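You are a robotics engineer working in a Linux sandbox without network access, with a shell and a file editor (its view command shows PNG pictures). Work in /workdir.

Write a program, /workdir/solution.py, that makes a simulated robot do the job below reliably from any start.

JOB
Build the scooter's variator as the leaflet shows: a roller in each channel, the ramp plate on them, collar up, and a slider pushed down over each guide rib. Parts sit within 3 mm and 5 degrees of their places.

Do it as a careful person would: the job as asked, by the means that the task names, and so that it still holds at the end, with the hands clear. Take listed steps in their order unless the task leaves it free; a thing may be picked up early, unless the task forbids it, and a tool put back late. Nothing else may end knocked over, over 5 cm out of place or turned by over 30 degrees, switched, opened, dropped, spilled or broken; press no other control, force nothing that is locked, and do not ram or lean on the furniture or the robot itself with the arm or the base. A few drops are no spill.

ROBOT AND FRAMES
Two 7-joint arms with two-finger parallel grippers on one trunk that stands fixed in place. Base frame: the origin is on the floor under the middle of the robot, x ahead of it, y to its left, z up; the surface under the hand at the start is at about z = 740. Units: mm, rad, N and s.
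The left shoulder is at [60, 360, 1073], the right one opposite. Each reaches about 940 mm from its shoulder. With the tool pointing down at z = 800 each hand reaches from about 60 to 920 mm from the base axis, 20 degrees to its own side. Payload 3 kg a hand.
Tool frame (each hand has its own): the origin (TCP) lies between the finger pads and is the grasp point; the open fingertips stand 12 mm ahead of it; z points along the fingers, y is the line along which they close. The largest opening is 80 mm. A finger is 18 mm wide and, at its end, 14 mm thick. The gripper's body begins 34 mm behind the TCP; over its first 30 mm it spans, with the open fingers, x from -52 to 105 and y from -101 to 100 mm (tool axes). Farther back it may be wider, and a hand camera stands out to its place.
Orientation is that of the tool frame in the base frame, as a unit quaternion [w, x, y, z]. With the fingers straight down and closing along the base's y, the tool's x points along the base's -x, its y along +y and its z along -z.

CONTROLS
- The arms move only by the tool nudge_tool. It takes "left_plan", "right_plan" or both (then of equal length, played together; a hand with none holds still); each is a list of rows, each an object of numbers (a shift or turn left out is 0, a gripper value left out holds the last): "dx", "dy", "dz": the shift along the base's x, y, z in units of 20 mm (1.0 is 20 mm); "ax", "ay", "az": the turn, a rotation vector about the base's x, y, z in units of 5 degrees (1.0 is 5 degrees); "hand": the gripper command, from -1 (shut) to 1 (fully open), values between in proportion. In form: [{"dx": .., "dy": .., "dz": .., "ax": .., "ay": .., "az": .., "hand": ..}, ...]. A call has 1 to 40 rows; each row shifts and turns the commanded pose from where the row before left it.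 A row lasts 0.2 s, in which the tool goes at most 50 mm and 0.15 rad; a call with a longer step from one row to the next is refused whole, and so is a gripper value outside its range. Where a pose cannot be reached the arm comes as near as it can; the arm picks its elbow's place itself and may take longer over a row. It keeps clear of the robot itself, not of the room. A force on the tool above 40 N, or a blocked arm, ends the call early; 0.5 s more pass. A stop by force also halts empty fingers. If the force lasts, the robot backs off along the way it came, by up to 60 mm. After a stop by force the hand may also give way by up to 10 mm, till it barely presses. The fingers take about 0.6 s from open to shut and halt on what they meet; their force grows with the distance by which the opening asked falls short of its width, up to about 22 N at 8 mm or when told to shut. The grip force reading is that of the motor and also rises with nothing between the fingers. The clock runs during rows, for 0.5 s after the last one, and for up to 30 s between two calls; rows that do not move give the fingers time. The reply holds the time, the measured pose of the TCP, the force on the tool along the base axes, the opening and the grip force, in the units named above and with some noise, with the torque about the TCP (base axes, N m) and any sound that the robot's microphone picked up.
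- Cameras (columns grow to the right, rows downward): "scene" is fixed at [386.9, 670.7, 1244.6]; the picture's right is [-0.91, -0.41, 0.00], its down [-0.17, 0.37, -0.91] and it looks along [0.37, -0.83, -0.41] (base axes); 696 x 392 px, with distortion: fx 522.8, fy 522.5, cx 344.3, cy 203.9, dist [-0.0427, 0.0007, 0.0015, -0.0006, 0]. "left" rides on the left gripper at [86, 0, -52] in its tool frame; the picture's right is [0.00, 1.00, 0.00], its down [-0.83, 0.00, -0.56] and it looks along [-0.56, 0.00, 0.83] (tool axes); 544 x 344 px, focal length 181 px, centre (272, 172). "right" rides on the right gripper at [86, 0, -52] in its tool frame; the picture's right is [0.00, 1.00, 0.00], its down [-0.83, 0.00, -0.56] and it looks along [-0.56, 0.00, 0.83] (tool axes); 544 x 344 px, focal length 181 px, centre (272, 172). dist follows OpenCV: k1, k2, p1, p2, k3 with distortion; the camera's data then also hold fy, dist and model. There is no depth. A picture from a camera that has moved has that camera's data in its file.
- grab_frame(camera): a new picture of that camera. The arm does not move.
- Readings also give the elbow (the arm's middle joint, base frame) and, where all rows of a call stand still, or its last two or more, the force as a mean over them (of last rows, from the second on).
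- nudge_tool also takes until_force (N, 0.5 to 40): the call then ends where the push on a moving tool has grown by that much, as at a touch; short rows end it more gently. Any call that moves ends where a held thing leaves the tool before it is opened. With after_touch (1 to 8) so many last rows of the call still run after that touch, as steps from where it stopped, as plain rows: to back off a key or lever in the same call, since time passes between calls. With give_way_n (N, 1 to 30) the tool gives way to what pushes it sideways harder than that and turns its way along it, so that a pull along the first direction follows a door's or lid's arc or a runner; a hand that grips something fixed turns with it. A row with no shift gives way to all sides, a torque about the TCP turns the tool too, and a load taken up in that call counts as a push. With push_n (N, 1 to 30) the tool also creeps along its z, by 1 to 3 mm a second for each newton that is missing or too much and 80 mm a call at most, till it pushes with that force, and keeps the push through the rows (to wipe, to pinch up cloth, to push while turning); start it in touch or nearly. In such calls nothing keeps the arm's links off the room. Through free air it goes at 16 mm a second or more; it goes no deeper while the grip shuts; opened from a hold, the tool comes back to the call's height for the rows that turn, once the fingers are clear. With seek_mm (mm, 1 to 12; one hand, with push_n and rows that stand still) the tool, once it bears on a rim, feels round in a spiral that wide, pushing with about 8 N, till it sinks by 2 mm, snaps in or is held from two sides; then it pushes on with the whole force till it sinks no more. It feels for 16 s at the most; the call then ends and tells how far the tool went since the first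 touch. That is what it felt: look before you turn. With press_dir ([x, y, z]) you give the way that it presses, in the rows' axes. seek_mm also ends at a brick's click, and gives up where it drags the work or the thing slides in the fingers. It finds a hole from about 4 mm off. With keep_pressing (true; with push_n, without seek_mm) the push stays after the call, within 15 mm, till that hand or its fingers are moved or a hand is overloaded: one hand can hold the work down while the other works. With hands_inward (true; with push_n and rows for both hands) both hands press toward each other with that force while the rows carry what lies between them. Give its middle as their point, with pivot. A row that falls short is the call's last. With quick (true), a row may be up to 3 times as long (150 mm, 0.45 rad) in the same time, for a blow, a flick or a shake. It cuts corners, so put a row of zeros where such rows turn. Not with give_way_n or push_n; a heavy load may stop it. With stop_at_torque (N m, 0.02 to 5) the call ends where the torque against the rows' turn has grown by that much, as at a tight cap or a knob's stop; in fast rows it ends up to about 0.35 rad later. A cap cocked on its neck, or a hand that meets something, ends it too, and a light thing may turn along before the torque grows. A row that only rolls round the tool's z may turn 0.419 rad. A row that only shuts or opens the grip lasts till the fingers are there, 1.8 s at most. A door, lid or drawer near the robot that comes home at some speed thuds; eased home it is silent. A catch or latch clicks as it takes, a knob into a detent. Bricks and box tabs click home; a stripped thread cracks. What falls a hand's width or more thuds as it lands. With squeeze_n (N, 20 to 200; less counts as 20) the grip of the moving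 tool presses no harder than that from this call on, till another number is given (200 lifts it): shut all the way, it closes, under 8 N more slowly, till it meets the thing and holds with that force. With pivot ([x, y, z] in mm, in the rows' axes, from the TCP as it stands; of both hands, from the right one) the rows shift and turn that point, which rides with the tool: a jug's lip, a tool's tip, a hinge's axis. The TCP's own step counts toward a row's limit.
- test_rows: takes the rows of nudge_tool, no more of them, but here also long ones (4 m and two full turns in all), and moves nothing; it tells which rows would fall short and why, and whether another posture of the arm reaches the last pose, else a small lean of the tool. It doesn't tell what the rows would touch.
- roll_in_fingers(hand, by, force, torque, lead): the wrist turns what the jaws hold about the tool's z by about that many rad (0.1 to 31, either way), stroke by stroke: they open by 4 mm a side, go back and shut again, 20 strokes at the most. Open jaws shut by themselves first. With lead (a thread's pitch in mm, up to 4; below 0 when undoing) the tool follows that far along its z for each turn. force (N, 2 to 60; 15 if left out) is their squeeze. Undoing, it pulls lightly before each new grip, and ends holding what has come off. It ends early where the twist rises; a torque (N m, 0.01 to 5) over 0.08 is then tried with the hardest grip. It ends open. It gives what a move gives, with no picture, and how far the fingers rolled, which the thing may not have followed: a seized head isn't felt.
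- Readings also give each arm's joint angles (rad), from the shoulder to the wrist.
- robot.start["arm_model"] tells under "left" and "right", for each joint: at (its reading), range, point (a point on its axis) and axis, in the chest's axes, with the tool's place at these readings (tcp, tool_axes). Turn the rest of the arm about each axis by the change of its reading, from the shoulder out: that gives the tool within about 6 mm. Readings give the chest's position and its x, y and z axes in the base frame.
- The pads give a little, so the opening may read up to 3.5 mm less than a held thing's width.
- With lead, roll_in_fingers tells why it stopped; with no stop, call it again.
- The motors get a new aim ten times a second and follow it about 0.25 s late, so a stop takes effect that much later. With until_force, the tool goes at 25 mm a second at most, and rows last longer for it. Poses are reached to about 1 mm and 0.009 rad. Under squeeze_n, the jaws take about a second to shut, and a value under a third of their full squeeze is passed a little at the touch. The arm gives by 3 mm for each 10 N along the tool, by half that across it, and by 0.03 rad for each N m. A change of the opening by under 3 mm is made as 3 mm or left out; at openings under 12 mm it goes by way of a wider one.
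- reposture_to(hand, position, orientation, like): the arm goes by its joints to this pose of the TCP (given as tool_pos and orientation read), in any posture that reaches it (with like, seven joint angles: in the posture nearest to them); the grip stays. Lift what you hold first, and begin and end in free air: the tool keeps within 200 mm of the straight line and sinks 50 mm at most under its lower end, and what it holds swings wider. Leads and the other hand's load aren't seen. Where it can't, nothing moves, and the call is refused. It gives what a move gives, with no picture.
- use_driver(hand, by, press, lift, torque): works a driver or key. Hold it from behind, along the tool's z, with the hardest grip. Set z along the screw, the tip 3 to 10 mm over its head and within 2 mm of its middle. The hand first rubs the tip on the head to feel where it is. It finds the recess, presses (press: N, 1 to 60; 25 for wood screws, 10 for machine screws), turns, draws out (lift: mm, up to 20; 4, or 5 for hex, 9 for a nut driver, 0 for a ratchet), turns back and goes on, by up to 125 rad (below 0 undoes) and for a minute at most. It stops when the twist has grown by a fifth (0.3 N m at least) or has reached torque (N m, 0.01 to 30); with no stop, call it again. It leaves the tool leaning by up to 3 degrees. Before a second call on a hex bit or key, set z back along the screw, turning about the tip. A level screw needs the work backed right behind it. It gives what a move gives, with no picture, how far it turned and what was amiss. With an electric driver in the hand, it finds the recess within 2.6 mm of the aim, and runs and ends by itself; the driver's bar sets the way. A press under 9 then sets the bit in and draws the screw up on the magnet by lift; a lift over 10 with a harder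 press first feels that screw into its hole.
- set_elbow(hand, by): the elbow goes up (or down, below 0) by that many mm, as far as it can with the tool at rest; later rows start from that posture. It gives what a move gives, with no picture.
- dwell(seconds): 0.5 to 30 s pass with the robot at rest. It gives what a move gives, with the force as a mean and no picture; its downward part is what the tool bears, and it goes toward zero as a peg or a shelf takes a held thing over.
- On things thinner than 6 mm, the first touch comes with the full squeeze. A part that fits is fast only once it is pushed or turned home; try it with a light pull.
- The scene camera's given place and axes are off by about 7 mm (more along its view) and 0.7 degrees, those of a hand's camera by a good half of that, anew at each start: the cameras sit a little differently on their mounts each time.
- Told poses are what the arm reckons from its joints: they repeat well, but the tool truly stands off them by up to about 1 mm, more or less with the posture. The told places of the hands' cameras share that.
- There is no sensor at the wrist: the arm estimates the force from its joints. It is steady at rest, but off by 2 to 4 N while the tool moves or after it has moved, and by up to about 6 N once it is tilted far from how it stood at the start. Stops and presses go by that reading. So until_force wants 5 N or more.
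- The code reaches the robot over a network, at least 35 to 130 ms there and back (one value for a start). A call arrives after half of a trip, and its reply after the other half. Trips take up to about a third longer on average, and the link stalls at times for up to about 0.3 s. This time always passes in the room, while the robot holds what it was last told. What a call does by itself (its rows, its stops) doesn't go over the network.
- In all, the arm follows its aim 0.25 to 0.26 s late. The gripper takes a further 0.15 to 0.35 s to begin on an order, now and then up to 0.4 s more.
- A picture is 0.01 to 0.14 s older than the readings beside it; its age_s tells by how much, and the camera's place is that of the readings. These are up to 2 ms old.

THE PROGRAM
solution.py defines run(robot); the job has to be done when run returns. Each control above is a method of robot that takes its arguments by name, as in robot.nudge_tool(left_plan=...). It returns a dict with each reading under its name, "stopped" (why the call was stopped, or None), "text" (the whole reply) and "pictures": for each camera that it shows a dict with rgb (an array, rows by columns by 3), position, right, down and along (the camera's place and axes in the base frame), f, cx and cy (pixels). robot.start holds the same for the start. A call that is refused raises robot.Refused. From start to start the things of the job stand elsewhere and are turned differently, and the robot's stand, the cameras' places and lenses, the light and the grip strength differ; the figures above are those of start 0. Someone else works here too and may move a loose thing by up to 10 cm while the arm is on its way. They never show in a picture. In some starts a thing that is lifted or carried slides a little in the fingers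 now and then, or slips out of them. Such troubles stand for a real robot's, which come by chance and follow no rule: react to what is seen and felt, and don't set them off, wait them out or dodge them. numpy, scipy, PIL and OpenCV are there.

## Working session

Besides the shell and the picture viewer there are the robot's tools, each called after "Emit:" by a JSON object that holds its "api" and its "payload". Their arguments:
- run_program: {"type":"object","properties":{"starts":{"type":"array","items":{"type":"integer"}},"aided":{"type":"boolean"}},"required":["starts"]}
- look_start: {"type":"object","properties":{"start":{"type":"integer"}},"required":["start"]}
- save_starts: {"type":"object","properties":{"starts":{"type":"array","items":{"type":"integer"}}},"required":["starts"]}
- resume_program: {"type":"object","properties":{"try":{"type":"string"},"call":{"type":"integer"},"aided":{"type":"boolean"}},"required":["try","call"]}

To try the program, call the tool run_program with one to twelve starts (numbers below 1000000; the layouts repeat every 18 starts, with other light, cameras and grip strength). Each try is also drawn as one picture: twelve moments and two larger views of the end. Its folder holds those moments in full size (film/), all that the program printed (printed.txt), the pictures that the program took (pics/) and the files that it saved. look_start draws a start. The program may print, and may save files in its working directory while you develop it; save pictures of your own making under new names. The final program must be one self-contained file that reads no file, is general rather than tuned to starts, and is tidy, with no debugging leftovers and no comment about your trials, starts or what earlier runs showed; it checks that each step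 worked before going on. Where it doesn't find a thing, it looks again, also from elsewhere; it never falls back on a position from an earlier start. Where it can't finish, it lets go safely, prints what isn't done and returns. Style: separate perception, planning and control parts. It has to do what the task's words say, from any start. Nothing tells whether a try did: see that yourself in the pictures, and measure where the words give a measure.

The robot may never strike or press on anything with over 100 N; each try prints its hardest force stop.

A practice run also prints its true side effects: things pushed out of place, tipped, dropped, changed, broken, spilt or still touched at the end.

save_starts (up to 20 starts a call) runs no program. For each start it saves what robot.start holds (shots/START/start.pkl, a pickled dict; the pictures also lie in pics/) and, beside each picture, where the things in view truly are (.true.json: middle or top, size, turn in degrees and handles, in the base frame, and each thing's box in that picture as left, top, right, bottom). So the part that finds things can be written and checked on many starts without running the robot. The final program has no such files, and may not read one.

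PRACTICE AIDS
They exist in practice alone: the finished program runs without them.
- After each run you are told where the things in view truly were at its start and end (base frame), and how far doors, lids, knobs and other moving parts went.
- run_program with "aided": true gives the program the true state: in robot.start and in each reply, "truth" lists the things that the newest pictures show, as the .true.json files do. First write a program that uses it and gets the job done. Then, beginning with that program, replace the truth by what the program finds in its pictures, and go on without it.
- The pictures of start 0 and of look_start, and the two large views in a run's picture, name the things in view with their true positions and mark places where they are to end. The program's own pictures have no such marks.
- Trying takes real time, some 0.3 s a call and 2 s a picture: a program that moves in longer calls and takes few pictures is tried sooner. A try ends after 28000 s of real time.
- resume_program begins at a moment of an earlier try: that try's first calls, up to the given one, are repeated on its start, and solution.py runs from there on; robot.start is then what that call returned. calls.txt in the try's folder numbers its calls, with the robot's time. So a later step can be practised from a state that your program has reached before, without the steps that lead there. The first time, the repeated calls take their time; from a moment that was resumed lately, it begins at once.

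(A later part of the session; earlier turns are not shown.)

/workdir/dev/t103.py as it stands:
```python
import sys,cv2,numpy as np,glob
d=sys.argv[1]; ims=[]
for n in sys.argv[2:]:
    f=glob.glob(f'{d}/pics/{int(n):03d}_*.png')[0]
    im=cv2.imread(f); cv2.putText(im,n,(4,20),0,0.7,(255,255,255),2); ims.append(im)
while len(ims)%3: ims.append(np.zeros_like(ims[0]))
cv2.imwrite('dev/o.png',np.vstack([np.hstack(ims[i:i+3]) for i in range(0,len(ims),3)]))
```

View /workdir/dev/o.png

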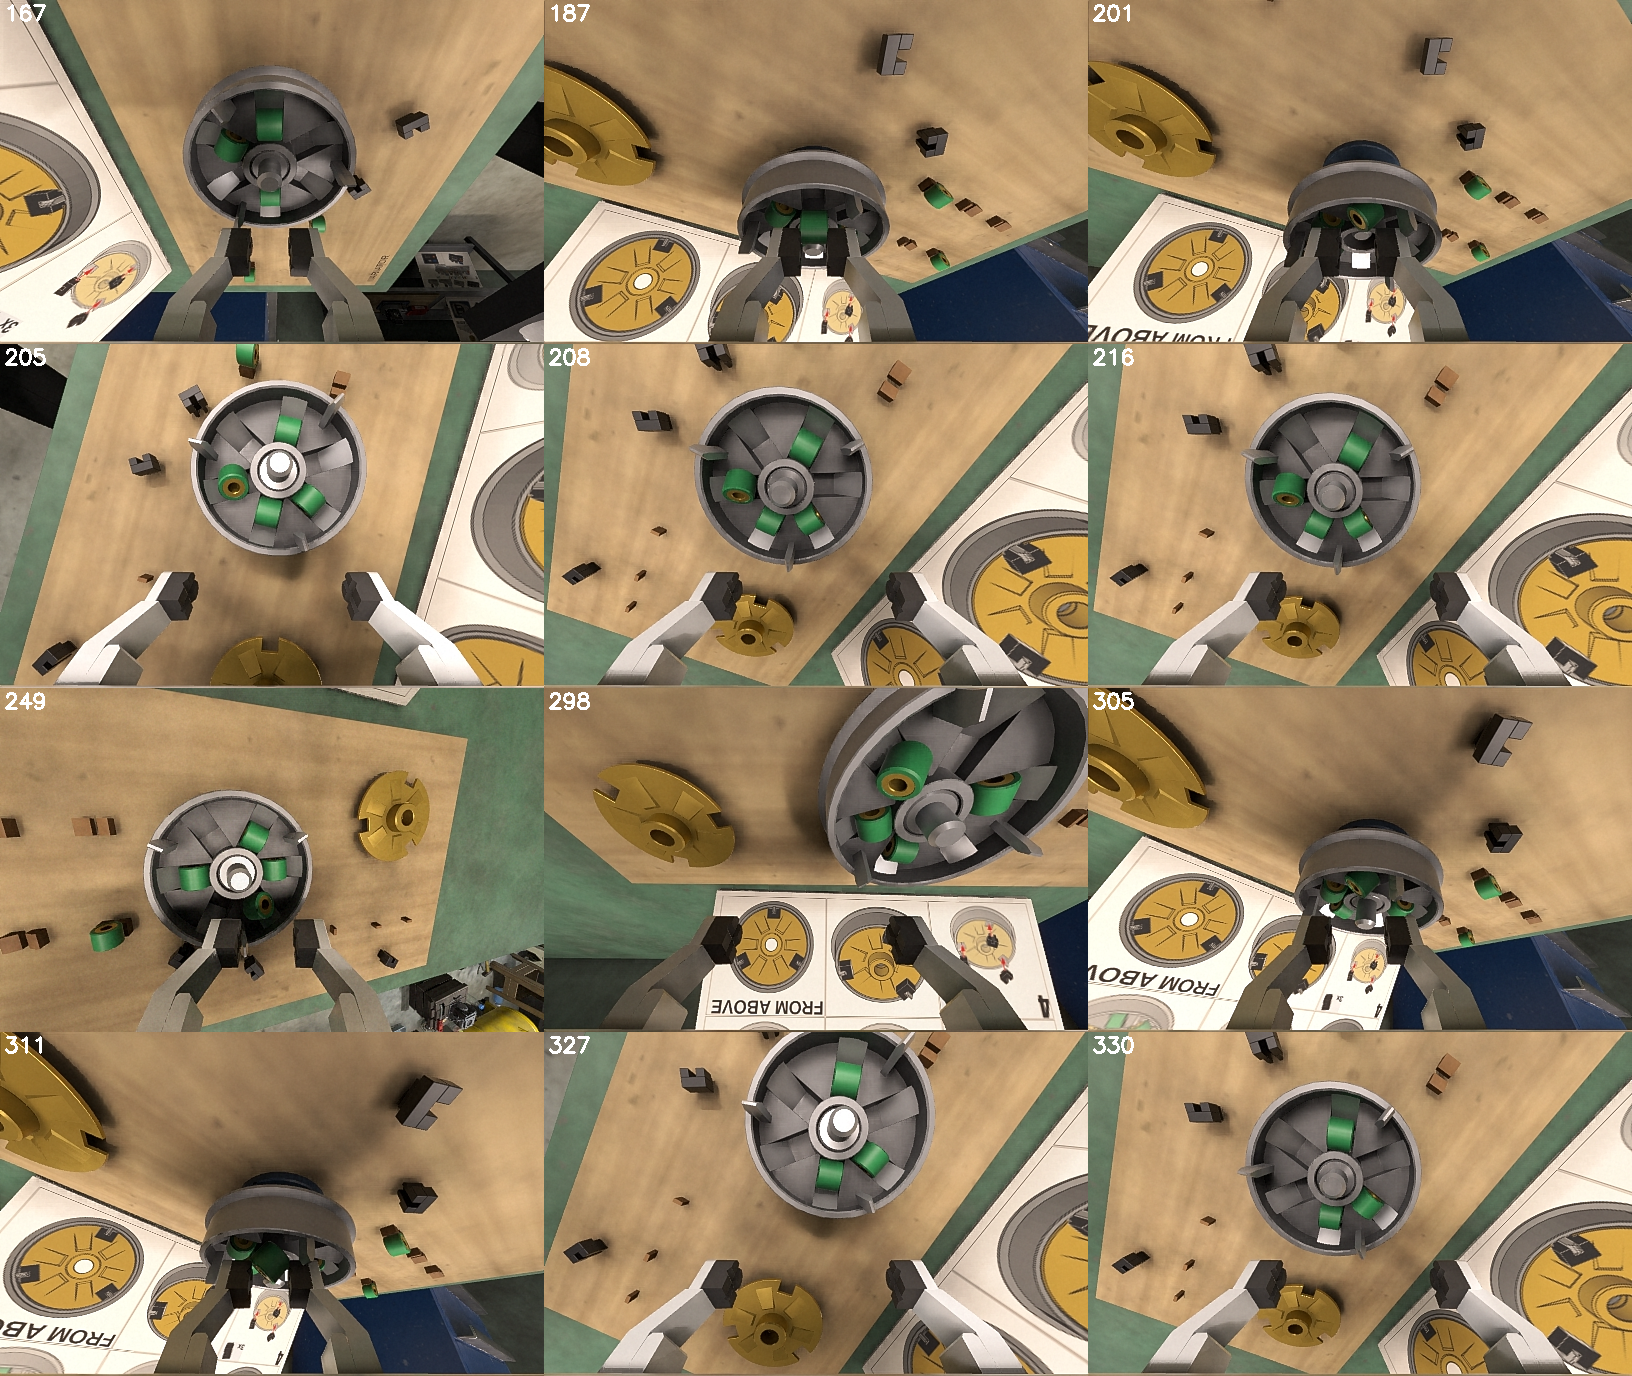

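```bash
cd /workdir && cat src/80_job.py
```

```text
# --------------------------------------------------------------------------------------
# The job
# --------------------------------------------------------------------------------------

PARKED = {"left": tool_pose((440, 300, 1060), 0), "right": tool_pose((440, -300, 1060), 0)}
UNSEEN_BENCH = [block(box_corners((500, 1300), (-800, 800), (700, 850)))]
SURVEY_SHIFTS = ((0, 0), (-25, 70), (15, -70))
HOVER, ROUGHLY = 25.0, 20.0
LEAST_EYE_HEIGHT = 45.0     # over the rim: from lower down, the camera sees too little of the pulley
MOST_SETBACKS, MOST_IN_A_ROW, MOST_CARRIES = 30, 8, 70
PRESS_DEPTH, WIGGLE_RADII = 4.5, (0, 1.2, 1.2, 2.2, 1.2, 1.2, 0)


class Job:
    def __init__(self, robot):
        self.arms = {side: Arm(robot, side) for side in SIDES}
        self.scene, self.surveys, self.carries = None, 0, 0

    # Getting about

    def terrain(self):
        return self.scene.terrain() if self.scene else Terrain(UNSEEN_BENCH)

    def park(self, arm):
        goal = PARKED[arm.side]
        if apart(arm.aim[:3, 3], goal[:3, 3]) > ROUGHLY:
            arm.follow(plan_path(arm.side, [arm.aim, goal], self.terrain(), [arm.gap]), goal, tolerance=ROUGHLY)
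        if arm.winding > 0.5:
            arm.unwind()

    def travel(self, arm, goal, gap=None, **options):
        """Takes one hand to the goal, with the other out of the way."""
        for other in self.arms.values():
            if other is not arm or (arm.winding > 1.2 and not arm.load):
                self.park(other)
        if arm.load:
            path = plan_carry(arm.side, arm.aim, goal, self.scene, arm.gap, arm.load.kind, arm.load.held)
        else:
            path = plan_path(arm.side, [arm.aim, goal], self.terrain(), [arm.gap, gap or arm.gap])
        arm.follow(path, goal, gap, **options)

    def look_from(self, side, tool):
        self.travel(self.arms[side], tool, WIDEST, tolerance=ROUGHLY)
        return self.arms[side].look()

    def look_down(self, side, eye):
        return self.look_from(side, plan_top_view(side, self.arms[side].aim, eye, self.terrain(), WIDEST))

    def busy_side(self):
        return max(SIDES, key=lambda side: self.arms[side].aim[0, 3])

    # Taking stock

    def survey(self, board):
        """Views of the whole board from in front and from behind, taken from other places each time."""
        dx, dy = SURVEY_SHIFTS[self.surveys % len(SURVEY_SHIFTS)]
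        self.surveys += 1
        stations = [(board[0, 3] + x + dx, board[1, 3] + y + dy, roll, lean)
                    for x, roll, lean, ys in ((-110, 0, -20, (-190, 0, 190)), (86, 180, -25, (190, 0, -190)))
                    for y in ys]
        return [self.look_from(side, camera_pose((x, y, board[2, 3] + 196), roll, lean))
                for side in sorted(SIDES, key=lambda side: side != self.busy_side())
                for x, y, roll, lean in stations if (y >= 0) == (side == "left")]

    def explore(self):
        """Finds the work place, how the cameras show colours, and how they sit on the hands."""
        dx, dy = SURVEY_SHIFTS[self.surveys % len(SURVEY_SHIFTS)]
        views = [self.look_from(side, camera_pose((600 + dx, y + dy, 1060), 0, -15))
                 for side, y in zip(SIDES, (150, -150))]
        for view in views:
            view.wood = self.arms[view.side].wood = calibrate_wood(view)
        try:
            views += self.survey(find_board(views))
        except Setback:
            self.surveys += 1
            raise
        for arm in self.arms.values():
            own = [view for view in views if view.side == arm.side]
            arm.mount, support = calibrate_mount(own)
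            if support < LEAST_SUPPORT:
                raise Setback(f"the {arm.side} camera does not show the fingers")
            for view in own:
                view.mount = arm.mount
        self.scene = Scene(views)
        return views

    def scour(self, views):
        """Adds views along the bench, outward on either side, as far as it is seen to go on and the arm reaches."""
        scene = self.scene
        for side, outward in zip(SIDES, np.array([(0, 1, 0), (0, -1, 0)])):
            with contextlib.suppress(Setback):
                for distance in range(400, FAR_AND_WIDE[1], 170):
                    eye = scene.board[:3, 3] + (-50, 0, 210) + distance * outward
                    if not 0 < scene.ground.height(eye + 100 * outward) < scene.board[2, 3]:
                        break
                    views.append(self.look_down(side, eye))
                    scene.map_room(views, FAR_AND_WIDE)

    def inspect(self):
        """Looks into the pulley from above, from both sides of its post, and checks the seats."""
        side = self.busy_side()
        views = [self.look_down(side, self.scene.pulley[:3, 3] + (0, offset, RIM_TOP + 105))
                 for offset in ((-28, 28) if side == "right" else (28, -28))]
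        self.scene.check_seats(views)
        return views

    def close_views(self, part, sides):
        """Two views of a part from close by, with whichever of these hands is best placed."""
        side, tools = plan_looks(part.middle, self.scene.terrain(), self.scene.things(part),
                                 {side: self.arms[side].aim for side in sides}, WIDEST)
        return [self.look_from(side, tool) for tool in tools]

    def examine(self):
        """Looks closely at the parts that are known only roughly; those that are not there are forgotten."""
        scene = self.scene
        while rough := [part for part in scene.loose if not part.seen_by]:
            part = min(rough, key=lambda part: apart(part.pose[:3, 3], self.arms[self.busy_side()].aim[:3, 3]))
            views = self.close_views(part, SIDES)
            if not (views and scene.refine(part, views)) or scene.proves_seated(part, views):
                scene.forget(part)
            for other in rough:
                if views and other is not part and scene.shown_closely(other, views):
                    scene.refine(other, views)

    def take_stock(self):
        """Finds all the parts; if some are missing, it looks again from elsewhere, and at last all along the bench."""
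        for far in (False, False, True):
            from_above = self.inspect() if self.scene else None
            views = self.survey(self.scene.board) if self.scene else self.explore()
            if far:
                self.scour(views)
            self.scene.find_loose(views)
            self.examine()
            for kind in filter(self.scene.missing, LOOKS):
                from_above = from_above or self.inspect()
                self.scene.find_fallen(kind, from_above)
            if not any(map(self.scene.missing, SEATS)):
                return

    # Handling

    def pick(self, arm, leg):
        """Comes down beside or over the part, takes it, and lifts it.

        The two arms disagree by a millimetre or two, so a hand goes only by what its own camera has seen.
        """
        part, way_out = leg.part, shift(*leg.way_out)
        seen_by, part.seen_by = part.seen_by, None
        if seen_by != arm.side:
            self.scene.confirm(part, self.close_views(part, [arm.side]))
        self.travel(arm, shift(z=HOVER) @ way_out @ leg.picking_pose, leg.opening)
        if not self.scene.confirm(part, [arm.look()]):
            self.scene.forget(part)
            raise Setback(f"the {part.kind} is no longer where it was")
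        arm.settle_at(shift(z=14) @ way_out @ leg.picking_pose, 0.5)
        if arm.rise(-14, step=3, until_force=8):
            raise Setback(f"the hand touched something on its way down to the {part.kind}")
        entry = arm.aim
        try:
            if any(leg.way_out) and arm.move(inverse(way_out) @ entry, step=3, until_force=8):
                raise Setback(f"the hand touched something on its way in to the {part.kind}")
            self.grip(arm, leg)
        finally:
            if any(leg.way_out):
                arm.move(shift(z=2) @ entry, step=3)
        self.lift(arm, 15)

    def lift(self, arm, height):
        """Lifts the load; if it is stuck, or takes the pulley along, it is lowered again and let go."""
        kind = arm.load.kind
        slide = way_from_eaves(apply(arm.pose, load_points(kind, arm.load.held)), self.scene.pulley)
        if slide.any():
            arm.move(shift(*slide + 2 * UP) @ arm.aim, step=3, until_force=10)
        start = arm.pose
        over_pulley = self.scene.in_pulley(Part(kind, start @ arm.load.held))
        held_up = arm.rise(height, step=3, until_force=7 if over_pulley else 10)
        if held_up or (over_pulley and not self.sight_pulley(arm)):
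            arm.move(start, step=2, until_force=12)
            arm.release()
            raise Setback(f"the {kind} is stuck")

    def sight_pulley(self, arm):
        """Looks at the load, which may have slid, and past it at the pulley; tells if that shows as it should."""
        view, load = arm.look(), arm.load
        load.held = locate_held(load.kind, load.held, view)
        return self.scene.refit_pulley([view], not self.scene.free_seats("plate"),
                                       [(SHAPES[load.kind], view.tool @ load.held)])

    def grip(self, arm, leg):
        part = leg.part
        arm.shut()
        if arm.gap < LEAST_GAP or (leg.seat is not None and abs(arm.gap - leg.width) > 2.5):
            arm.release()
            raise Setback(f"the fingers did not get hold of the {part.kind}")
        held = inverse(leg.grasp)
        held[[0, 2], 3] = (inverse(arm.pose) @ part.pose)[[0, 2], 3]
        arm.load = Load(part.kind, held, leg.target if leg.seat is None else part.pose @ leg.turn)
        self.scene.loose.remove(part)

    def aim_at_seat(self, arm, leg, height):
        """Brings the part over its seat and looks; gives the tool's pose for any offset of the part from there."""
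        scene, load, seat = self.scene, arm.load, SEATS[arm.load.kind][leg.seat]
        release = inverse(scene.pulley @ seat) @ leg.target

        def over(outward=0.0, up=0.0):
            return scene.pulley @ seat @ shift(outward, 0, up) @ release @ inverse(load.held)

        eye_height = (over() @ arm.mount - scene.pulley)[2, 3] - RIM_TOP
        self.travel(arm, over(up=max(height, LEAST_EYE_HEIGHT - eye_height)))
        if not self.sight_pulley(arm):
            raise Setback("the pulley does not show as it should")
        return over

    def seat_roller(self, arm, leg):
        over = self.aim_at_seat(arm, leg, 14)
        arm.settle_at(over(up=5), 0.25)
        if arm.rise(-5, step=1, until_force=8):
            raise Setback("the roller did not enter its channel")

    def seat_plate(self, arm, leg):
        over = self.aim_at_seat(arm, leg, 45)
        arm.settle_at(over(up=18), 0.4)
        if not arm.rise(-14, step=2, until_force=8):
            arm.rise(-8, step=0.7, until_force=6)
        if not self.work_down(arm, over(), 2.5):
            raise Setback("the plate did not go down onto the rollers")

    def seat_slider(self, arm, leg):
        """The slider comes down a little inside of the rib, moves out onto it, and is pushed home."""
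        over = self.aim_at_seat(arm, leg, 35)
        arm.settle_at(over(-2.5, 22), 0.4)
        if arm.rise(-11, step=1.5, until_force=8):
            raise Setback("the slider did not go over its rib")
        arm.move(shift(*(over(2.4) - over())[:3, 3]) @ arm.aim, step=1)
        arm.rise(-15, step=1, until_force=12)
        if not self.work_down(arm, over(), 1.0):
            raise Setback("the slider did not go down its rib")

    def work_down(self, arm, home, tolerance):
        """Presses the part down; where it catches short of home, the hand circles a little. Tells if it got there."""
        def at_height(z):
            return moved_to(arm.aim, [*arm.aim[:2, 3], z])

        for radius in WIGGLE_RADII:
            before = arm.pose[2, 3]
            pressing = at_height(before - PRESS_DEPTH)
            circle = ring_points(radius, 0, 9, 0, 359) if radius and before > home[2, 3] + tolerance else []
            arm.move(pressing, *(shift(*offset) @ pressing for offset in circle), pressing, step=1)
            if is_home := before - PRESS_DEPTH / 2 < arm.pose[2, 3] < home[2, 3] + tolerance:
                break
        arm.move(at_height(arm.pose[2, 3]))
        return is_home

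    def set_down(self, arm):
        """Puts the load on its resting place and lets go."""
        load = arm.load
        goal = shift(z=0.3) @ load.home @ inverse(load.held)
        self.travel(arm, shift(z=15) @ goal)
        arm.settle_at(shift(z=8) @ goal, 0.5)
        arm.rise(-8, step=1, until_force=6)
        self.scene.loose.append(Part(load.kind, load.home))
        arm.release()
        arm.rise(30)

    def carry(self, leg):
        arm, kind = self.arms[leg.side], leg.part.kind
        self.pick(arm, leg)
        if leg.seat is None:
            self.set_down(arm)
            return
        {"roller": self.seat_roller, "plate": self.seat_plate, "slider": self.seat_slider}[kind](arm, leg)
        arm.release()
        arm.rise(30)
        if not self.scene.check_seat(kind, leg.seat, [arm.look()]):
            self.inspect()
            if (kind, leg.seat) not in self.scene.seated:
                raise Setback(f"the {kind} does not sit in its place")

    def withdraw(self, arm):
        """Frees a hand after a setback: what it holds goes back, or else down onto whatever is under it."""
        with contextlib.suppress(Setback):
            if arm.load:
                arm.rise(3, step=1)
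                self.lift(arm, 22)
                self.set_down(arm)
        if arm.load:
            arm.load = None
            arm.move(moved_to(arm.pose, np.append(arm.pose[:2, 3], BENCH_HEIGHT)), step=4, until_force=6)
            arm.release()
        if arm.aim[2, 3] < BENCH_HEIGHT + 110:
            arm.rise(25, step=3)

    # The whole

    def assemble(self):
        """Carries part after part, in the leaflet's order, and looks over each stage before the next."""
        self.take_stock()
        scene = self.scene
        while kind := next(iter(self.undone()), None):
            self.carries += 1
            if self.carries > MOST_CARRIES or not scene.parts(kind):
                raise Setback(f"no {kind} is to be had")
            leg = plan_leg(kind, scene)
            self.carry(leg)
            self.examine()
            if leg.seat is None and scene.missing(kind):
                self.take_stock()
            elif scene.in_pulley(leg.part) or not scene.free_seats(kind):
                self.inspect()

    def undone(self):
        """For each kind of part, how many are not in their places."""
        counts = {kind: len(self.scene.free_seats(kind) if self.scene else SEATS[kind]) for kind in SEATS}
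        return {kind: count for kind, count in counts.items() if count}

    def work(self):
        """Builds, and begins anew from what it sees after each setback, as long as that leads somewhere."""
        left = []
        while len(left) < MOST_SETBACKS and (len(left) < MOST_IN_A_ROW or left[-1] < left[-MOST_IN_A_ROW]):
            try:
                return self.assemble()
            except Setback as setback:
                print(f"Setback: {setback}.")
                left.append(sum(self.undone().values()))
            for arm in self.arms.values():
                with contextlib.suppress(Setback):
                    self.withdraw(arm)


def run(robot):
    job = Job(robot)
    job.work()
    for arm in job.arms.values():
        with contextlib.suppress(Setback):
            job.park(arm)
    undone = ", ".join(f"{count} of {len(SEATS[kind])} {kind}(s)" for kind, count in job.undone().items())
    print(f"Not done; these are not in their places: {undone}." if undone else "The variator is built.")
```

```bash
cd /workdir && python dev/t103.py runs/059_start357 242 245 249 259 263 298 301 305 311; sed -n 140,168p runs/059_start357/calls.txt | tr '\n' ';'; echo; sed -n 205,268p runs/059_start357/calls.txt | tr '\n' ';'; cat src/70_control.py
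```

```text
140 271.4 s dwell;141 271.5 s grab_frame;142 277.9 s nudge_tool;143 279.0 s dwell;144 279.1 s grab_frame;145 281.1 s nudge_tool;146 282.2 s dwell;147 282.2 s grab_frame;148 285.8 s nudge_tool;149 286.9 s dwell;150 287.0 s grab_frame;151 288.3 s nudge_tool;152 289.3 s nudge_tool;153 291.1 s nudge_tool;154 292.5 s nudge_tool;155 294.5 s nudge_tool;156 299.1 s nudge_tool;157 300.6 s nudge_tool;158 301.7 s dwell;159 301.8 s grab_frame;160 305.3 s nudge_tool;161 306.3 s nudge_tool;162 307.3 s nudge_tool;163 308.4 s nudge_tool;164 309.4 s nudge_tool;165 310.4 s nudge_tool;166 311.4 s nudge_tool;167 312.4 s nudge_tool;168 314.4 s nudge_tool;
205 393.0 s dwell;206 393.1 s grab_frame;207 412.3 s nudge_tool;208 413.4 s dwell;209 413.5 s grab_frame;210 415.6 s nudge_tool;211 416.7 s dwell;212 416.8 s grab_frame;213 420.5 s nudge_tool;214 421.7 s nudge_tool;215 422.8 s dwell;216 422.9 s grab_frame;217 424.2 s nudge_tool;218 426.0 s nudge_tool;219 427.6 s nudge_tool;220 429.4 s nudge_tool;221 432.0 s nudge_tool;222 435.3 s nudge_tool;223 436.7 s nudge_tool;224 437.8 s dwell;225 437.9 s grab_frame;226 439.7 s nudge_tool;227 440.7 s nudge_tool;228 441.8 s dwell;229 441.9 s grab_frame;230 454.7 s nudge_tool;231 456.3 s nudge_tool;232 457.9 s reposture_to;233 462.0 s nudge_tool;234 463.1 s dwell;235 463.2 s grab_frame;236 466.0 s nudge_tool;237 467.1 s dwell;238 467.2 s grab_frame;239 469.9 s nudge_tool;240 471.0 s dwell;241 471.1 s grab_frame;242 477.7 s nudge_tool;243 478.8 s dwell;244 478.9 s grab_frame;245 481.8 s nudge_tool;246 482.9 s dwell;247 483.0 s grab_frame;248 485.9 s nudge_tool;249 487.0 s dwell;250 487.1 s grab_frame;251 500.7 s nudge_tool;252 506.3 s nudge_tool;253 507.4 s dwell;254 507.5 s grab_frame;255 509.5 s nudge_tool;256 510.6 s dwell;257 510.6 s grab_frame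;258 525.6 s nudge_tool;259 529.7 s nudge_tool;260 530.8 s dwell;261 530.9 s grab_frame;262 532.8 s nudge_tool;263 533.9 s dwell;264 534.0 s grab_frame;265 537.6 s nudge_tool;266 538.8 s nudge_tool;267 539.9 s dwell;268 540.0 s grab_frame;

# --------------------------------------------------------------------------------------
# Control
# --------------------------------------------------------------------------------------

ROW_KEYS, MOST_ROWS, ROW_TURN = ("dx", "dy", "dz", "ax", "ay", "az"), 40, 0.14
EMPTY_STEP, LOADED_STEP, LEAST_GAP = 35.0, 20.0, 4.0
EASY_POSTURE = [0.0, -0.5, 0.0, 2.6, 0.0, 1.05, 0.0]


@dataclass
class Load:
    kind: str
    held: np.ndarray        # its pose in the tool frame
    home: np.ndarray        # a pose in which it can be set down


class Arm:
    """One arm with its gripper and its camera."""

    def __init__(self, robot, side):
        self.robot, self.side, self.readings = robot, side, robot.start
        self.aim, self.mount, self.wood, self.load = self.pose, NOMINAL_MOUNT, NOMINAL_WOOD, None

    @property
    def pose(self):
        w, x, y, z = self.readings[f"{self.side}_orientation"]
        pose = shift(*self.readings[f"{self.side}_tool_pos"])
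        pose[:3, :3] = Rotation.from_quat([x, y, z, w]).as_matrix()
        return pose

    @property
    def gap(self):
        return self.readings[f"{self.side}_finger_gap"]

    @property
    def winding(self):
        """How far the upper arm has rolled from its easy posture, in rad; this can grow from move to move."""
        return abs(self.readings[f"{self.side}_joint angles"][2])

    def unwind(self):
        with contextlib.suppress(self.robot.Refused):
            self.readings = self.robot.reposture_to(hand=self.side, position=self.readings[f"{self.side}_tool_pos"],
                                                    orientation=self.readings[f"{self.side}_orientation"],
                                                    like=EASY_POSTURE)
        self.aim = self.pose

    def rows_through(self, poses, step):
        """Rows that lead through these poses and halt at the last, which becomes the aim."""
        rows = []
        for pose in poses:
            slide, spin = pose[:3, 3] - self.aim[:3, 3], rotation_between(self.aim, pose)
            count = int(max(np.linalg.norm(slide) / step, np.linalg.norm(spin) / ROW_TURN)) + 1
            rows += [dict(zip(ROW_KEYS, np.r_[slide / 20, np.degrees(spin) / 5] / count)) for _ in range(count)]
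            self.aim = pose
        return rows + [{}]

    def play(self, rows, **options):
        """Plays the rows, and tells why they were stopped if they were."""
        for first in range(0, len(rows), MOST_ROWS):
            try:
                self.readings = self.robot.nudge_tool(**{f"{self.side}_plan": rows[first:first + MOST_ROWS]}, **options)
            except self.robot.Refused as refusal:
                self.aim = self.pose
                raise Setback(f"the {self.side} arm refused: {refusal}") from None
            stopped = self.readings["stopped"]
            if self.load and (self.gap < LEAST_GAP or "left the tool" in str(stopped)):
                self.aim, lost, self.load = self.pose, self.load, None
                raise Setback(f"the {lost.kind} slipped out of the fingers")
            if stopped:
                self.aim = self.pose
                return stopped
        return None

    def move(self, *poses, step=6.0, **options):
        return self.play(self.rows_through(poses, step), **options)

    def follow(self, path, goal, gap=None, tolerance=3.0):
        """Goes up to the path, sets the opening, goes along the path, and comes down gently to the goal."""
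        self.aim = self.pose
        rows = self.rows_through(path[:1], 20.0)
        if gap is not None and abs(gap - self.gap) > 2:
            rows += [{"hand": float(gap / 40 - 1)}, {}]
        stopped = self.play(rows + self.rows_through(path[1:], LOADED_STEP if self.load else EMPTY_STEP))
        for _ in range(2):
            if not stopped and not self.is_at(goal, 2.0):
                self.aim = self.pose
                stopped = self.move(goal, until_force=10)
        self.aim = self.pose
        if stopped or not self.is_at(goal, tolerance):
            raise Setback(f"the {self.side} arm did not get there ({stopped or 'out of reach'})")

    def is_at(self, goal, tolerance):
        return (np.linalg.norm((self.pose - goal)[:3, 3]) < tolerance
                and np.linalg.norm(rotation_between(self.pose, goal)) < tolerance / 100)

    def rise(self, height, step=6.0, **options):
        return self.move(shift(z=height) @ self.aim, step=step, **options)

    def settle_at(self, goal, tolerance):
        """Comes to the goal, and hunts about it till it is that exact along the closing line."""
        bias = np.zeros(3)
        for wander in (0, 0, 0.6, -0.6, 0.3, -0.9, 0.9, -0.3):
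            stopped = self.move(shift(*(bias + wander * unit(goal[:3, 0] * [1, 1, 0]))) @ goal, until_force=8)
            if stopped or not self.is_at(goal, 4.0):
                raise Setback(f"the {self.side} hand was held up ({stopped or 'out of reach'})")
            miss = (goal - self.pose)[:3, 3]
            if abs(miss @ goal[:3, 1]) <= tolerance and np.linalg.norm(miss) < 1.3:
                break
            bias = np.clip(bias + 0.6 * miss, -2, 2)
        self.aim = shift(*-miss) @ goal

    def shut(self):
        self.play([{"hand": -1.0}, {}, {}])

    def release(self):
        """Opens the fingers by just enough to free what they hold."""
        self.load = None
        self.play([{"hand": min((self.gap + FINGER_PLAY + 0.5) / 40 - 1, 1.0)}, {}, {}])

    def look(self):
        self.readings = self.robot.dwell(seconds=0.5)
        picture = self.robot.grab_frame(camera=self.side)["pictures"][self.side]
        axes = np.eye(4)
        axes[:3, :3] = Rotation.from_matrix(np.transpose([picture[k] for k in ("right", "down", "along")])).as_matrix()
        return View(picture, moved_to(axes @ inverse(NOMINAL_MOUNT), self.pose[:3, 3]), self.gap, self.mount,
                    self.side, self.wood)
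```

View /workdir/dev/o.png

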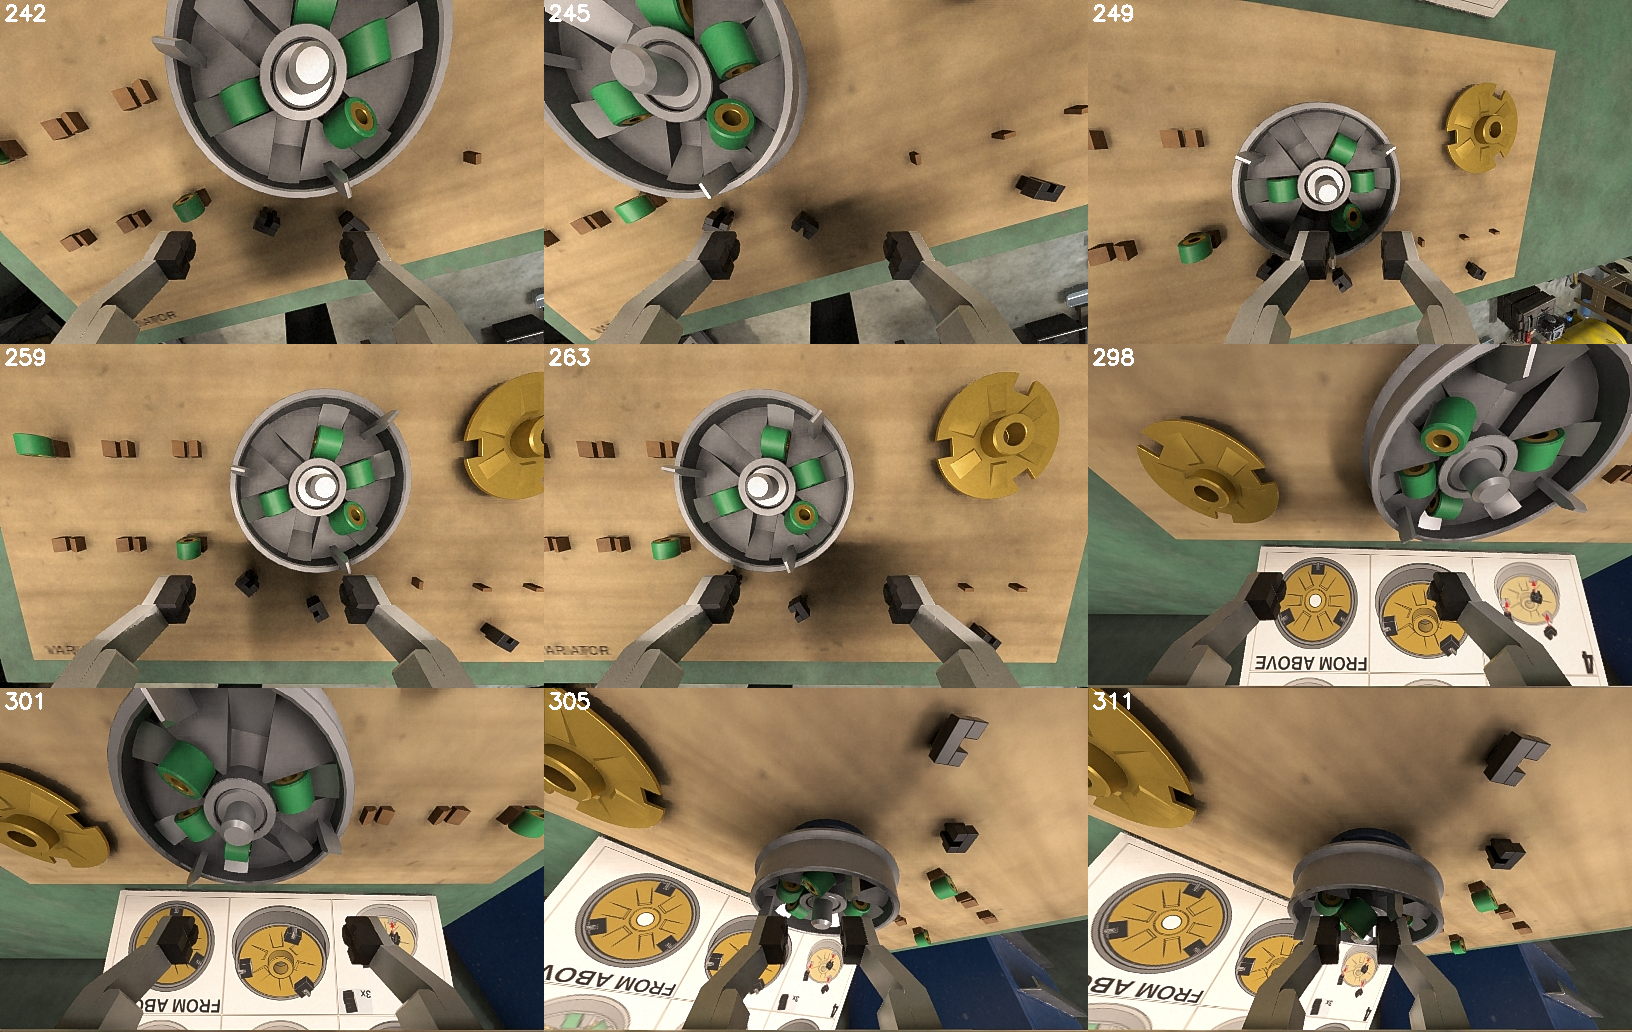

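```bash
cd /workdir && cat src/50_planning.py
```

```text
# --------------------------------------------------------------------------------------
# Planning: reach and clearance
# --------------------------------------------------------------------------------------

SHOULDERS = {"left": np.array([60.0, 360, 1073]), "right": np.array([60.0, -360, 1073])}
TWIST_MIDDLE, TWIST_RANGE = {"left": -45.0, "right": 45.0}, 152.0
FLANGE_BACK, WRIST_OFFSET, WRIST_REACH, REACH_MARGIN = 207.0, 88.0, 719.4, 8.0
FINGERTIP, FINGER_PLAY, WIDEST = 12.0, 6.0, 80


def tool_pose(position, roll, lean=0.0, tilt=0.0):
    """Roll is the heading that the camera looks toward, lean lowers the camera's side, and tilt one finger."""
    return shift(*position) @ turn("z", roll) @ turn("x", tilt) @ turn("y", -lean) @ np.diag([-1.0, 1, -1, 1])


def lean_of(tools):
    return np.degrees(np.arctan2(-tools[..., 2, 0], -tools[..., 2, 2]))


def flange_of(tools):
    return tools[..., :3, 3] - FLANGE_BACK * tools[..., :3, 2]


def heading_to(side, points):
    ahead = points - SHOULDERS[side]
    return np.degrees(np.arctan2(ahead[..., 1], ahead[..., 0]))


def twist_of(side, tools):
    """How far the last joint is from the middle of its range."""
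    roll = np.degrees(np.arctan2(-tools[..., 0, 1], tools[..., 1, 1]))
    return wrapped(roll - heading_to(side, flange_of(tools)) - TWIST_MIDDLE[side])


def spare_reach(side, tools):
    ahead = flange_of(tools) - SHOULDERS[side]
    depth = np.sum(ahead * tools[..., :3, 2], -1)
    across = np.linalg.norm(ahead - depth[..., None] * tools[..., :3, 2], axis=-1)
    return WRIST_REACH - np.hypot(depth, across - WRIST_OFFSET)


def posture_cost(side, tools):
    """How awkward these tool poses are for an arm; infinite where it cannot take them."""
    spare, twist = spare_reach(side, tools), np.abs(twist_of(side, tools))
    cost = np.maximum(0, 30 - spare) / 30 + np.maximum(0, twist - 120) / 30
    return np.where((spare > REACH_MARGIN) & (twist < TWIST_RANGE), cost, np.inf)


def skin_points(corners, spacing):
    """Points spread over the hull of these corners."""
    points = []
    for a, b, c in corners[ConvexHull(corners).simplices]:
        count = int(2 * np.linalg.norm([b - a, c - a, c - b], axis=1).max() / spacing) + 1
        u, v = np.nonzero(np.add.outer(np.arange(count + 1), np.arange(count + 1)) <= count)
        points.append(a + np.outer(u / count, b - a) + np.outer(v / count, c - a))
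    points = np.vstack([corners, *points])
    return points[np.unique(np.round(points / spacing), axis=0, return_index=True)[1]]


def hand_body_points():
    """The palm with its cable box, the camera with its bracket, and the wrist, in the tool frame."""
    solids = ([box_corners((-17, 17), (-93, 93), [-34]), box_corners((-20, 20), (-102, 102), (-44, -100)),
               ring_points(33, -80)],
              [box_corners((-52, -20), (-16, 16), (-45, -80))],
              [box_corners((77, 90), (-16, 16), [-47]), box_corners((60, 105), (-16, 16), (-61, -80))],
              [box_corners([20], (-8, 8), (-82, -96)), box_corners([64], (-8, 8), (-65, -79))],
              [ring_points(50, -100), ring_points(62, -150), ring_points(62, -200)])
    return np.vstack([skin_points(np.vstack(solid), spacing) for solid, spacing in zip(solids, (7, 6, 7, 7, 30))])


@functools.lru_cache(None)
def finger_points(narrowest, widest):
    """What the fingers sweep between two openings: their tips, and the rest of them."""
    inner, outer = narrowest / 2, widest / 2
    tip = skin_points(np.vstack([box_corners((-8.8, 8.8), (inner, outer + 14.6), (-6, 9.5)),
                                 box_corners((-6, 6), (inner, outer + 14.6), [FINGERTIP])]), 2.0)
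    rest = skin_points(np.vstack([box_corners((-9, 9), (inner + 8, outer + 15.5), [-6]),
                                  box_corners((-10.5, 10.5), (inner + 11, outer + 25.5), (-23, -34))]), 5.0)
    return tuple(np.vstack([points, points * [1, -1, 1]]) for points in (tip, rest))


HAND_BODY = hand_body_points()


class Terrain:
    """The height of everything that stands about, on a grid of 1 mm."""

    CORNER, CELLS = np.array([350.0, -1200.0]), (850, 2400)

    def __init__(self, things, beneath=None):
        self.heights = np.zeros(self.CELLS, np.float32) if beneath is None else beneath.heights.copy()
        self.widened = {}
        for shape, pose in things:
            for corners, planes in zip(shape.corners, shape.planes):
                self._stamp(apply(pose, corners), planes @ inverse(pose))

    def _stamp(self, corners, planes):
        low = np.clip(np.floor(corners[:, :2].min(0) - self.CORNER), 0, self.CELLS).astype(int)
        high = np.clip(np.ceil(corners[:, :2].max(0) - self.CORNER) + 1, 0, self.CELLS).astype(int)
        x, y = np.ix_(*(np.arange(a, b) + c for a, b, c in zip(low, high, self.CORNER)))
        top = np.full((x.size, y.size), corners[:, 2].max())
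        bottom = np.full(top.shape, corners[:, 2].min())
        for a, b, c, d in planes:
            level = (0.3 * np.hypot(a, b) - d - a * x - b * y) / (c if abs(c) > 1e-6 else 1e-6)
            if c > -1e-6:
                top = np.minimum(top, level)
            else:
                bottom = np.maximum(bottom, level)
        patch = self.heights[low[0]:high[0], low[1]:high[1]]
        np.maximum(patch, np.where(top >= bottom, top, 0), out=patch)

    def height(self, points, radius=0):
        """The greatest height within that radius of each point."""
        if radius not in self.widened:
            disc = cv2.getStructuringElement(cv2.MORPH_ELLIPSE, (2 * radius + 1,) * 2)
            self.widened[radius] = cv2.dilate(self.heights, disc)
        i, j = (np.clip(np.rint(points[..., k] - self.CORNER[k]), 0, self.CELLS[k] - 1).astype(int)
                for k in (0, 1))
        return self.widened[radius][i, j]

    def room_under(self, poses, points, radius):
        """How far these points, placed at each of the poses, are above the terrain."""
        rooms = [np.zeros(0)]
        for first in range(0, len(poses), 200):
            some = poses[first:first + 200]
            places = points @ np.swapaxes(some[:, :3, :3], 1, 2) + some[:, None, :3, 3]
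            rooms.append((places[..., 2] - self.height(places, radius)).min(1))
        return np.concatenate(rooms)

    def room_for_hand(self, tools, narrowest, widest, radius=1, least=0.0):
        """How far the hand could go down from each pose, with that much room beside the fingertips.

        Answers below the least are only rough.
        """
        tips, fingers = finger_points(round(narrowest), round(widest))
        room = self.room_under(tools, HAND_BODY, radius + 5) - 3
        for points, more in ((fingers, 2), (tips, 0)):
            open_ones = room > least
            room[open_ones] = np.minimum(room[open_ones], self.room_under(tools[open_ones], points, radius + more))
        return room


class HollowTerrain(Terrain):
    """The terrain as it is for what comes in from the side, and so may pass under the pulley's eaves."""

    def __init__(self, things, beneath, pulley):
        super().__init__(things, beneath)
        self.foot = pulley[:3, 3]
        low = [(shape, pose) for shape, pose in things
               if pose[2, 3] < self.foot[2] + EAVES_HEIGHT and shape is not PULLEY]
        self.floor = Terrain([(PEDESTAL, pulley)] + low, beneath)

    def height(self, points, radius=0):
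        x, y, z = np.moveaxis(points - self.foot, -1, 0)
        under = z + radius + 1 < EAVES_HEIGHT - EAVES_SLOPE * np.maximum(PULLEY_RADIUS - np.hypot(x, y), 0)
        return np.where(under, self.floor.height(points, radius), super().height(points, radius))


def crossing(side, start, end):
    """Tool poses from start to end that keep the wrist in reach and its last joint in range."""
    ends = np.array([start, end])
    flanges, angles = flange_of(ends), np.c_[twist_of(side, ends), lean_of(ends), np.degrees(np.arcsin(ends[:, 2, 1]))]
    count = int(max(np.linalg.norm(flanges[1] - flanges[0]) / 30, apart(start[:3, 3], end[:3, 3]) / 30,
                    np.abs(angles[1] - angles[0]).max() / 7)) + 1
    poses = []
    for share in np.linspace(0, 1, count + 1)[1:-1]:
        mix = np.array([1 - share, share])
        flange, (twist, lean, tilt) = mix @ flanges, mix @ angles
        roll = heading_to(side, flange) + TWIST_MIDDLE[side] + twist
        pose = tool_pose(flange, roll, lean, tilt) @ shift(z=FLANGE_BACK)
        pose[2, 3] = mix @ ends[:, 2, 3]
        poses.append(pose)
    return np.array([start, *poses, end])


def plan_path(side, stops, terrain, gaps, load=None, margin=10.0):
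    """The poses from stop to stop, in one arch that is no higher than the hand and the points of its load need."""
    poses = np.vstack([crossing(side, start, end) for start, end in zip(stops, stops[1:])])
    if load is not None:
        poses[1:-1, 2, 3] = poses[[0, -1], 2, 3].min()
    dense = np.array([[moved_to(near, (a + share * (b - a))[:3, 3])
                       for share, near in ((0, a), (0.33, a), (0.67, b), (1, b))] for a, b in zip(poses, poses[1:])])
    dense = dense.reshape(-1, 4, 4)
    room = terrain.room_for_hand(dense, min(gaps), max(gaps), radius=8, least=-np.inf)
    if load is not None:
        room = np.minimum(room, terrain.room_under(dense, load, 8))
    needs = np.where(room < margin, dense[:, 2, 3] + margin - room, 0).reshape(-1, 4).max(1)
    needs = np.maximum(np.r_[needs, 0], np.r_[0, needs])
    arch = np.minimum(np.maximum.accumulate(needs), np.maximum.accumulate(needs[::-1])[::-1])
    poses[:, 2, 3] = np.maximum(poses[:, 2, 3], arch)
    return poses


def load_points(kind, held):
    """Points on a held part, in the tool frame."""
    return apply(held, skin_points(np.vstack(SHAPES[kind].corners), 8))


def plan_carry(side, start, end, scene, gap, kind, held):
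    """The path with a part in hand. A roller is kept over bare board, as from an edge it would bounce and roll far."""
    terrain, load = scene.terrain(), load_points(kind, held)
    paths = [plan_path(side, [start, end], terrain, [gap], load)]
    if kind == "roller":
        stops = np.array([shift(*offset) @ start for offset in box_corners(*[range(-100, 101, 20)] * 2, [0])])
        paths += [plan_path(side, [start, stop, end], terrain, [gap], load)
                  for stop in stops[np.isfinite(posture_cost(side, stops))]]
    bumps = Terrain(scene.clutter())

    def hazard(path):
        places = np.array([start, *path, end]) @ held[:, 3]
        points = np.linspace(places[:-1], places[1:], 6)
        from_rim = np.abs(np.linalg.norm(points[..., :2] - scene.pulley[:2, 3], axis=-1) - RIM_OUTSIDE)
        edges = sum((bumps.height(points, near) > 0) | (from_rim < near) | ~on_board(scene.board, points, -4 * near)
                    for near in (10, 18))
        falls = np.mean(edges * np.maximum(points[..., 2] - scene.board[2, 3], 0), 0)
        return np.linalg.norm(np.diff(places, axis=0), axis=1) @ (1 + falls / 8)

    return min(paths, key=hazard)


def camera_pose(eye, roll, lean):
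    """The tool's pose that puts the camera there."""
    return tool_pose(eye, roll, lean) @ shift(*-NOMINAL_MOUNT[:3, 3])


def plan_looks(target, terrain, things, starts, gap, baseline=70.0):
    """An arm and two tool poses, side by side, from which its camera sees the target closely.

    starts holds the pose of each arm. Where no look is possible, there are no poses.
    """
    tools, costs = [], []
    for roll, lean, slant, distance in itertools.product(range(0, 360, 20), (24, 12, 0, -15, -30), (-10, 5, 22, 40, 58),
                                                         (85, 105, 135, 175)):
        if 2 <= slant - lean <= 48:
            eye = apply(shift(*target) @ turn("z", roll) @ turn("y", -slant), distance * UP)
            tools.append([camera_pose(eye, roll, lean) @ shift(y=s * baseline / 2) for s in (-1, 1)])
            costs.append(distance / 30 + abs(lean) / 40 + abs(slant - 28) / 40)
    tools = np.array(tools)
    room = terrain.room_for_hand(tools.reshape(-1, 4, 4), gap, gap, radius=6).reshape(-1, 2).min(1)
    options = []
    for side, start in starts.items():
        detour = (np.abs(twist_of(side, tools[:, 0]) - twist_of(side, start)) / 200
                  + np.linalg.norm(tools[:, 0, :3, 3] - start[:3, 3], axis=1) / 400)
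        totals = np.where(room > 8, costs, np.inf) + posture_cost(side, tools).sum(1) + detour
        options += [(total, side, pair) for total, pair in zip(totals, tools) if np.isfinite(total)]
    around, best = target + ring_points(9, -3, 6), (np.inf, None, [])
    screens = [(shape, inverse(pose)) for shape, pose in things if apart(pose[:3, 3], target) < 150]
    for total, side, pair in sorted(options, key=lambda option: option[0]):
        if total >= best[0]:
            break
        for eye in (pair @ NOMINAL_MOUNT)[:, :3, 3]:
            screened = [shape.blocks(apply(back, around), apply(back, eye)) for shape, back in screens]
            total += 4 * np.any(screened, 0).mean()
        if total < best[0]:
            best = total, side, sorted(pair, key=lambda tool: apart(tool[:3, 3], starts[side][:3, 3]))
    return best[1:]


def plan_top_view(side, start, eye, terrain, gap):
    """The pose nearest to the start that holds the camera at the eye, looking down."""
    tools = np.array([camera_pose(eye, roll, lean) for roll in range(0, 360, 15) for lean in (-15, -25, -35)])
    costs = (posture_cost(side, tools) + np.abs(twist_of(side, tools) - twist_of(side, start)) / 100
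             + np.maximum(0, lean_of(tools) + 25) / 10)
    costs[terrain.room_for_hand(tools, gap, gap, radius=6) < 8] = np.inf
    if not np.isfinite(costs.min()):
        raise Setback("there is no place to look from")
    return tools[costs.argmin()]
```

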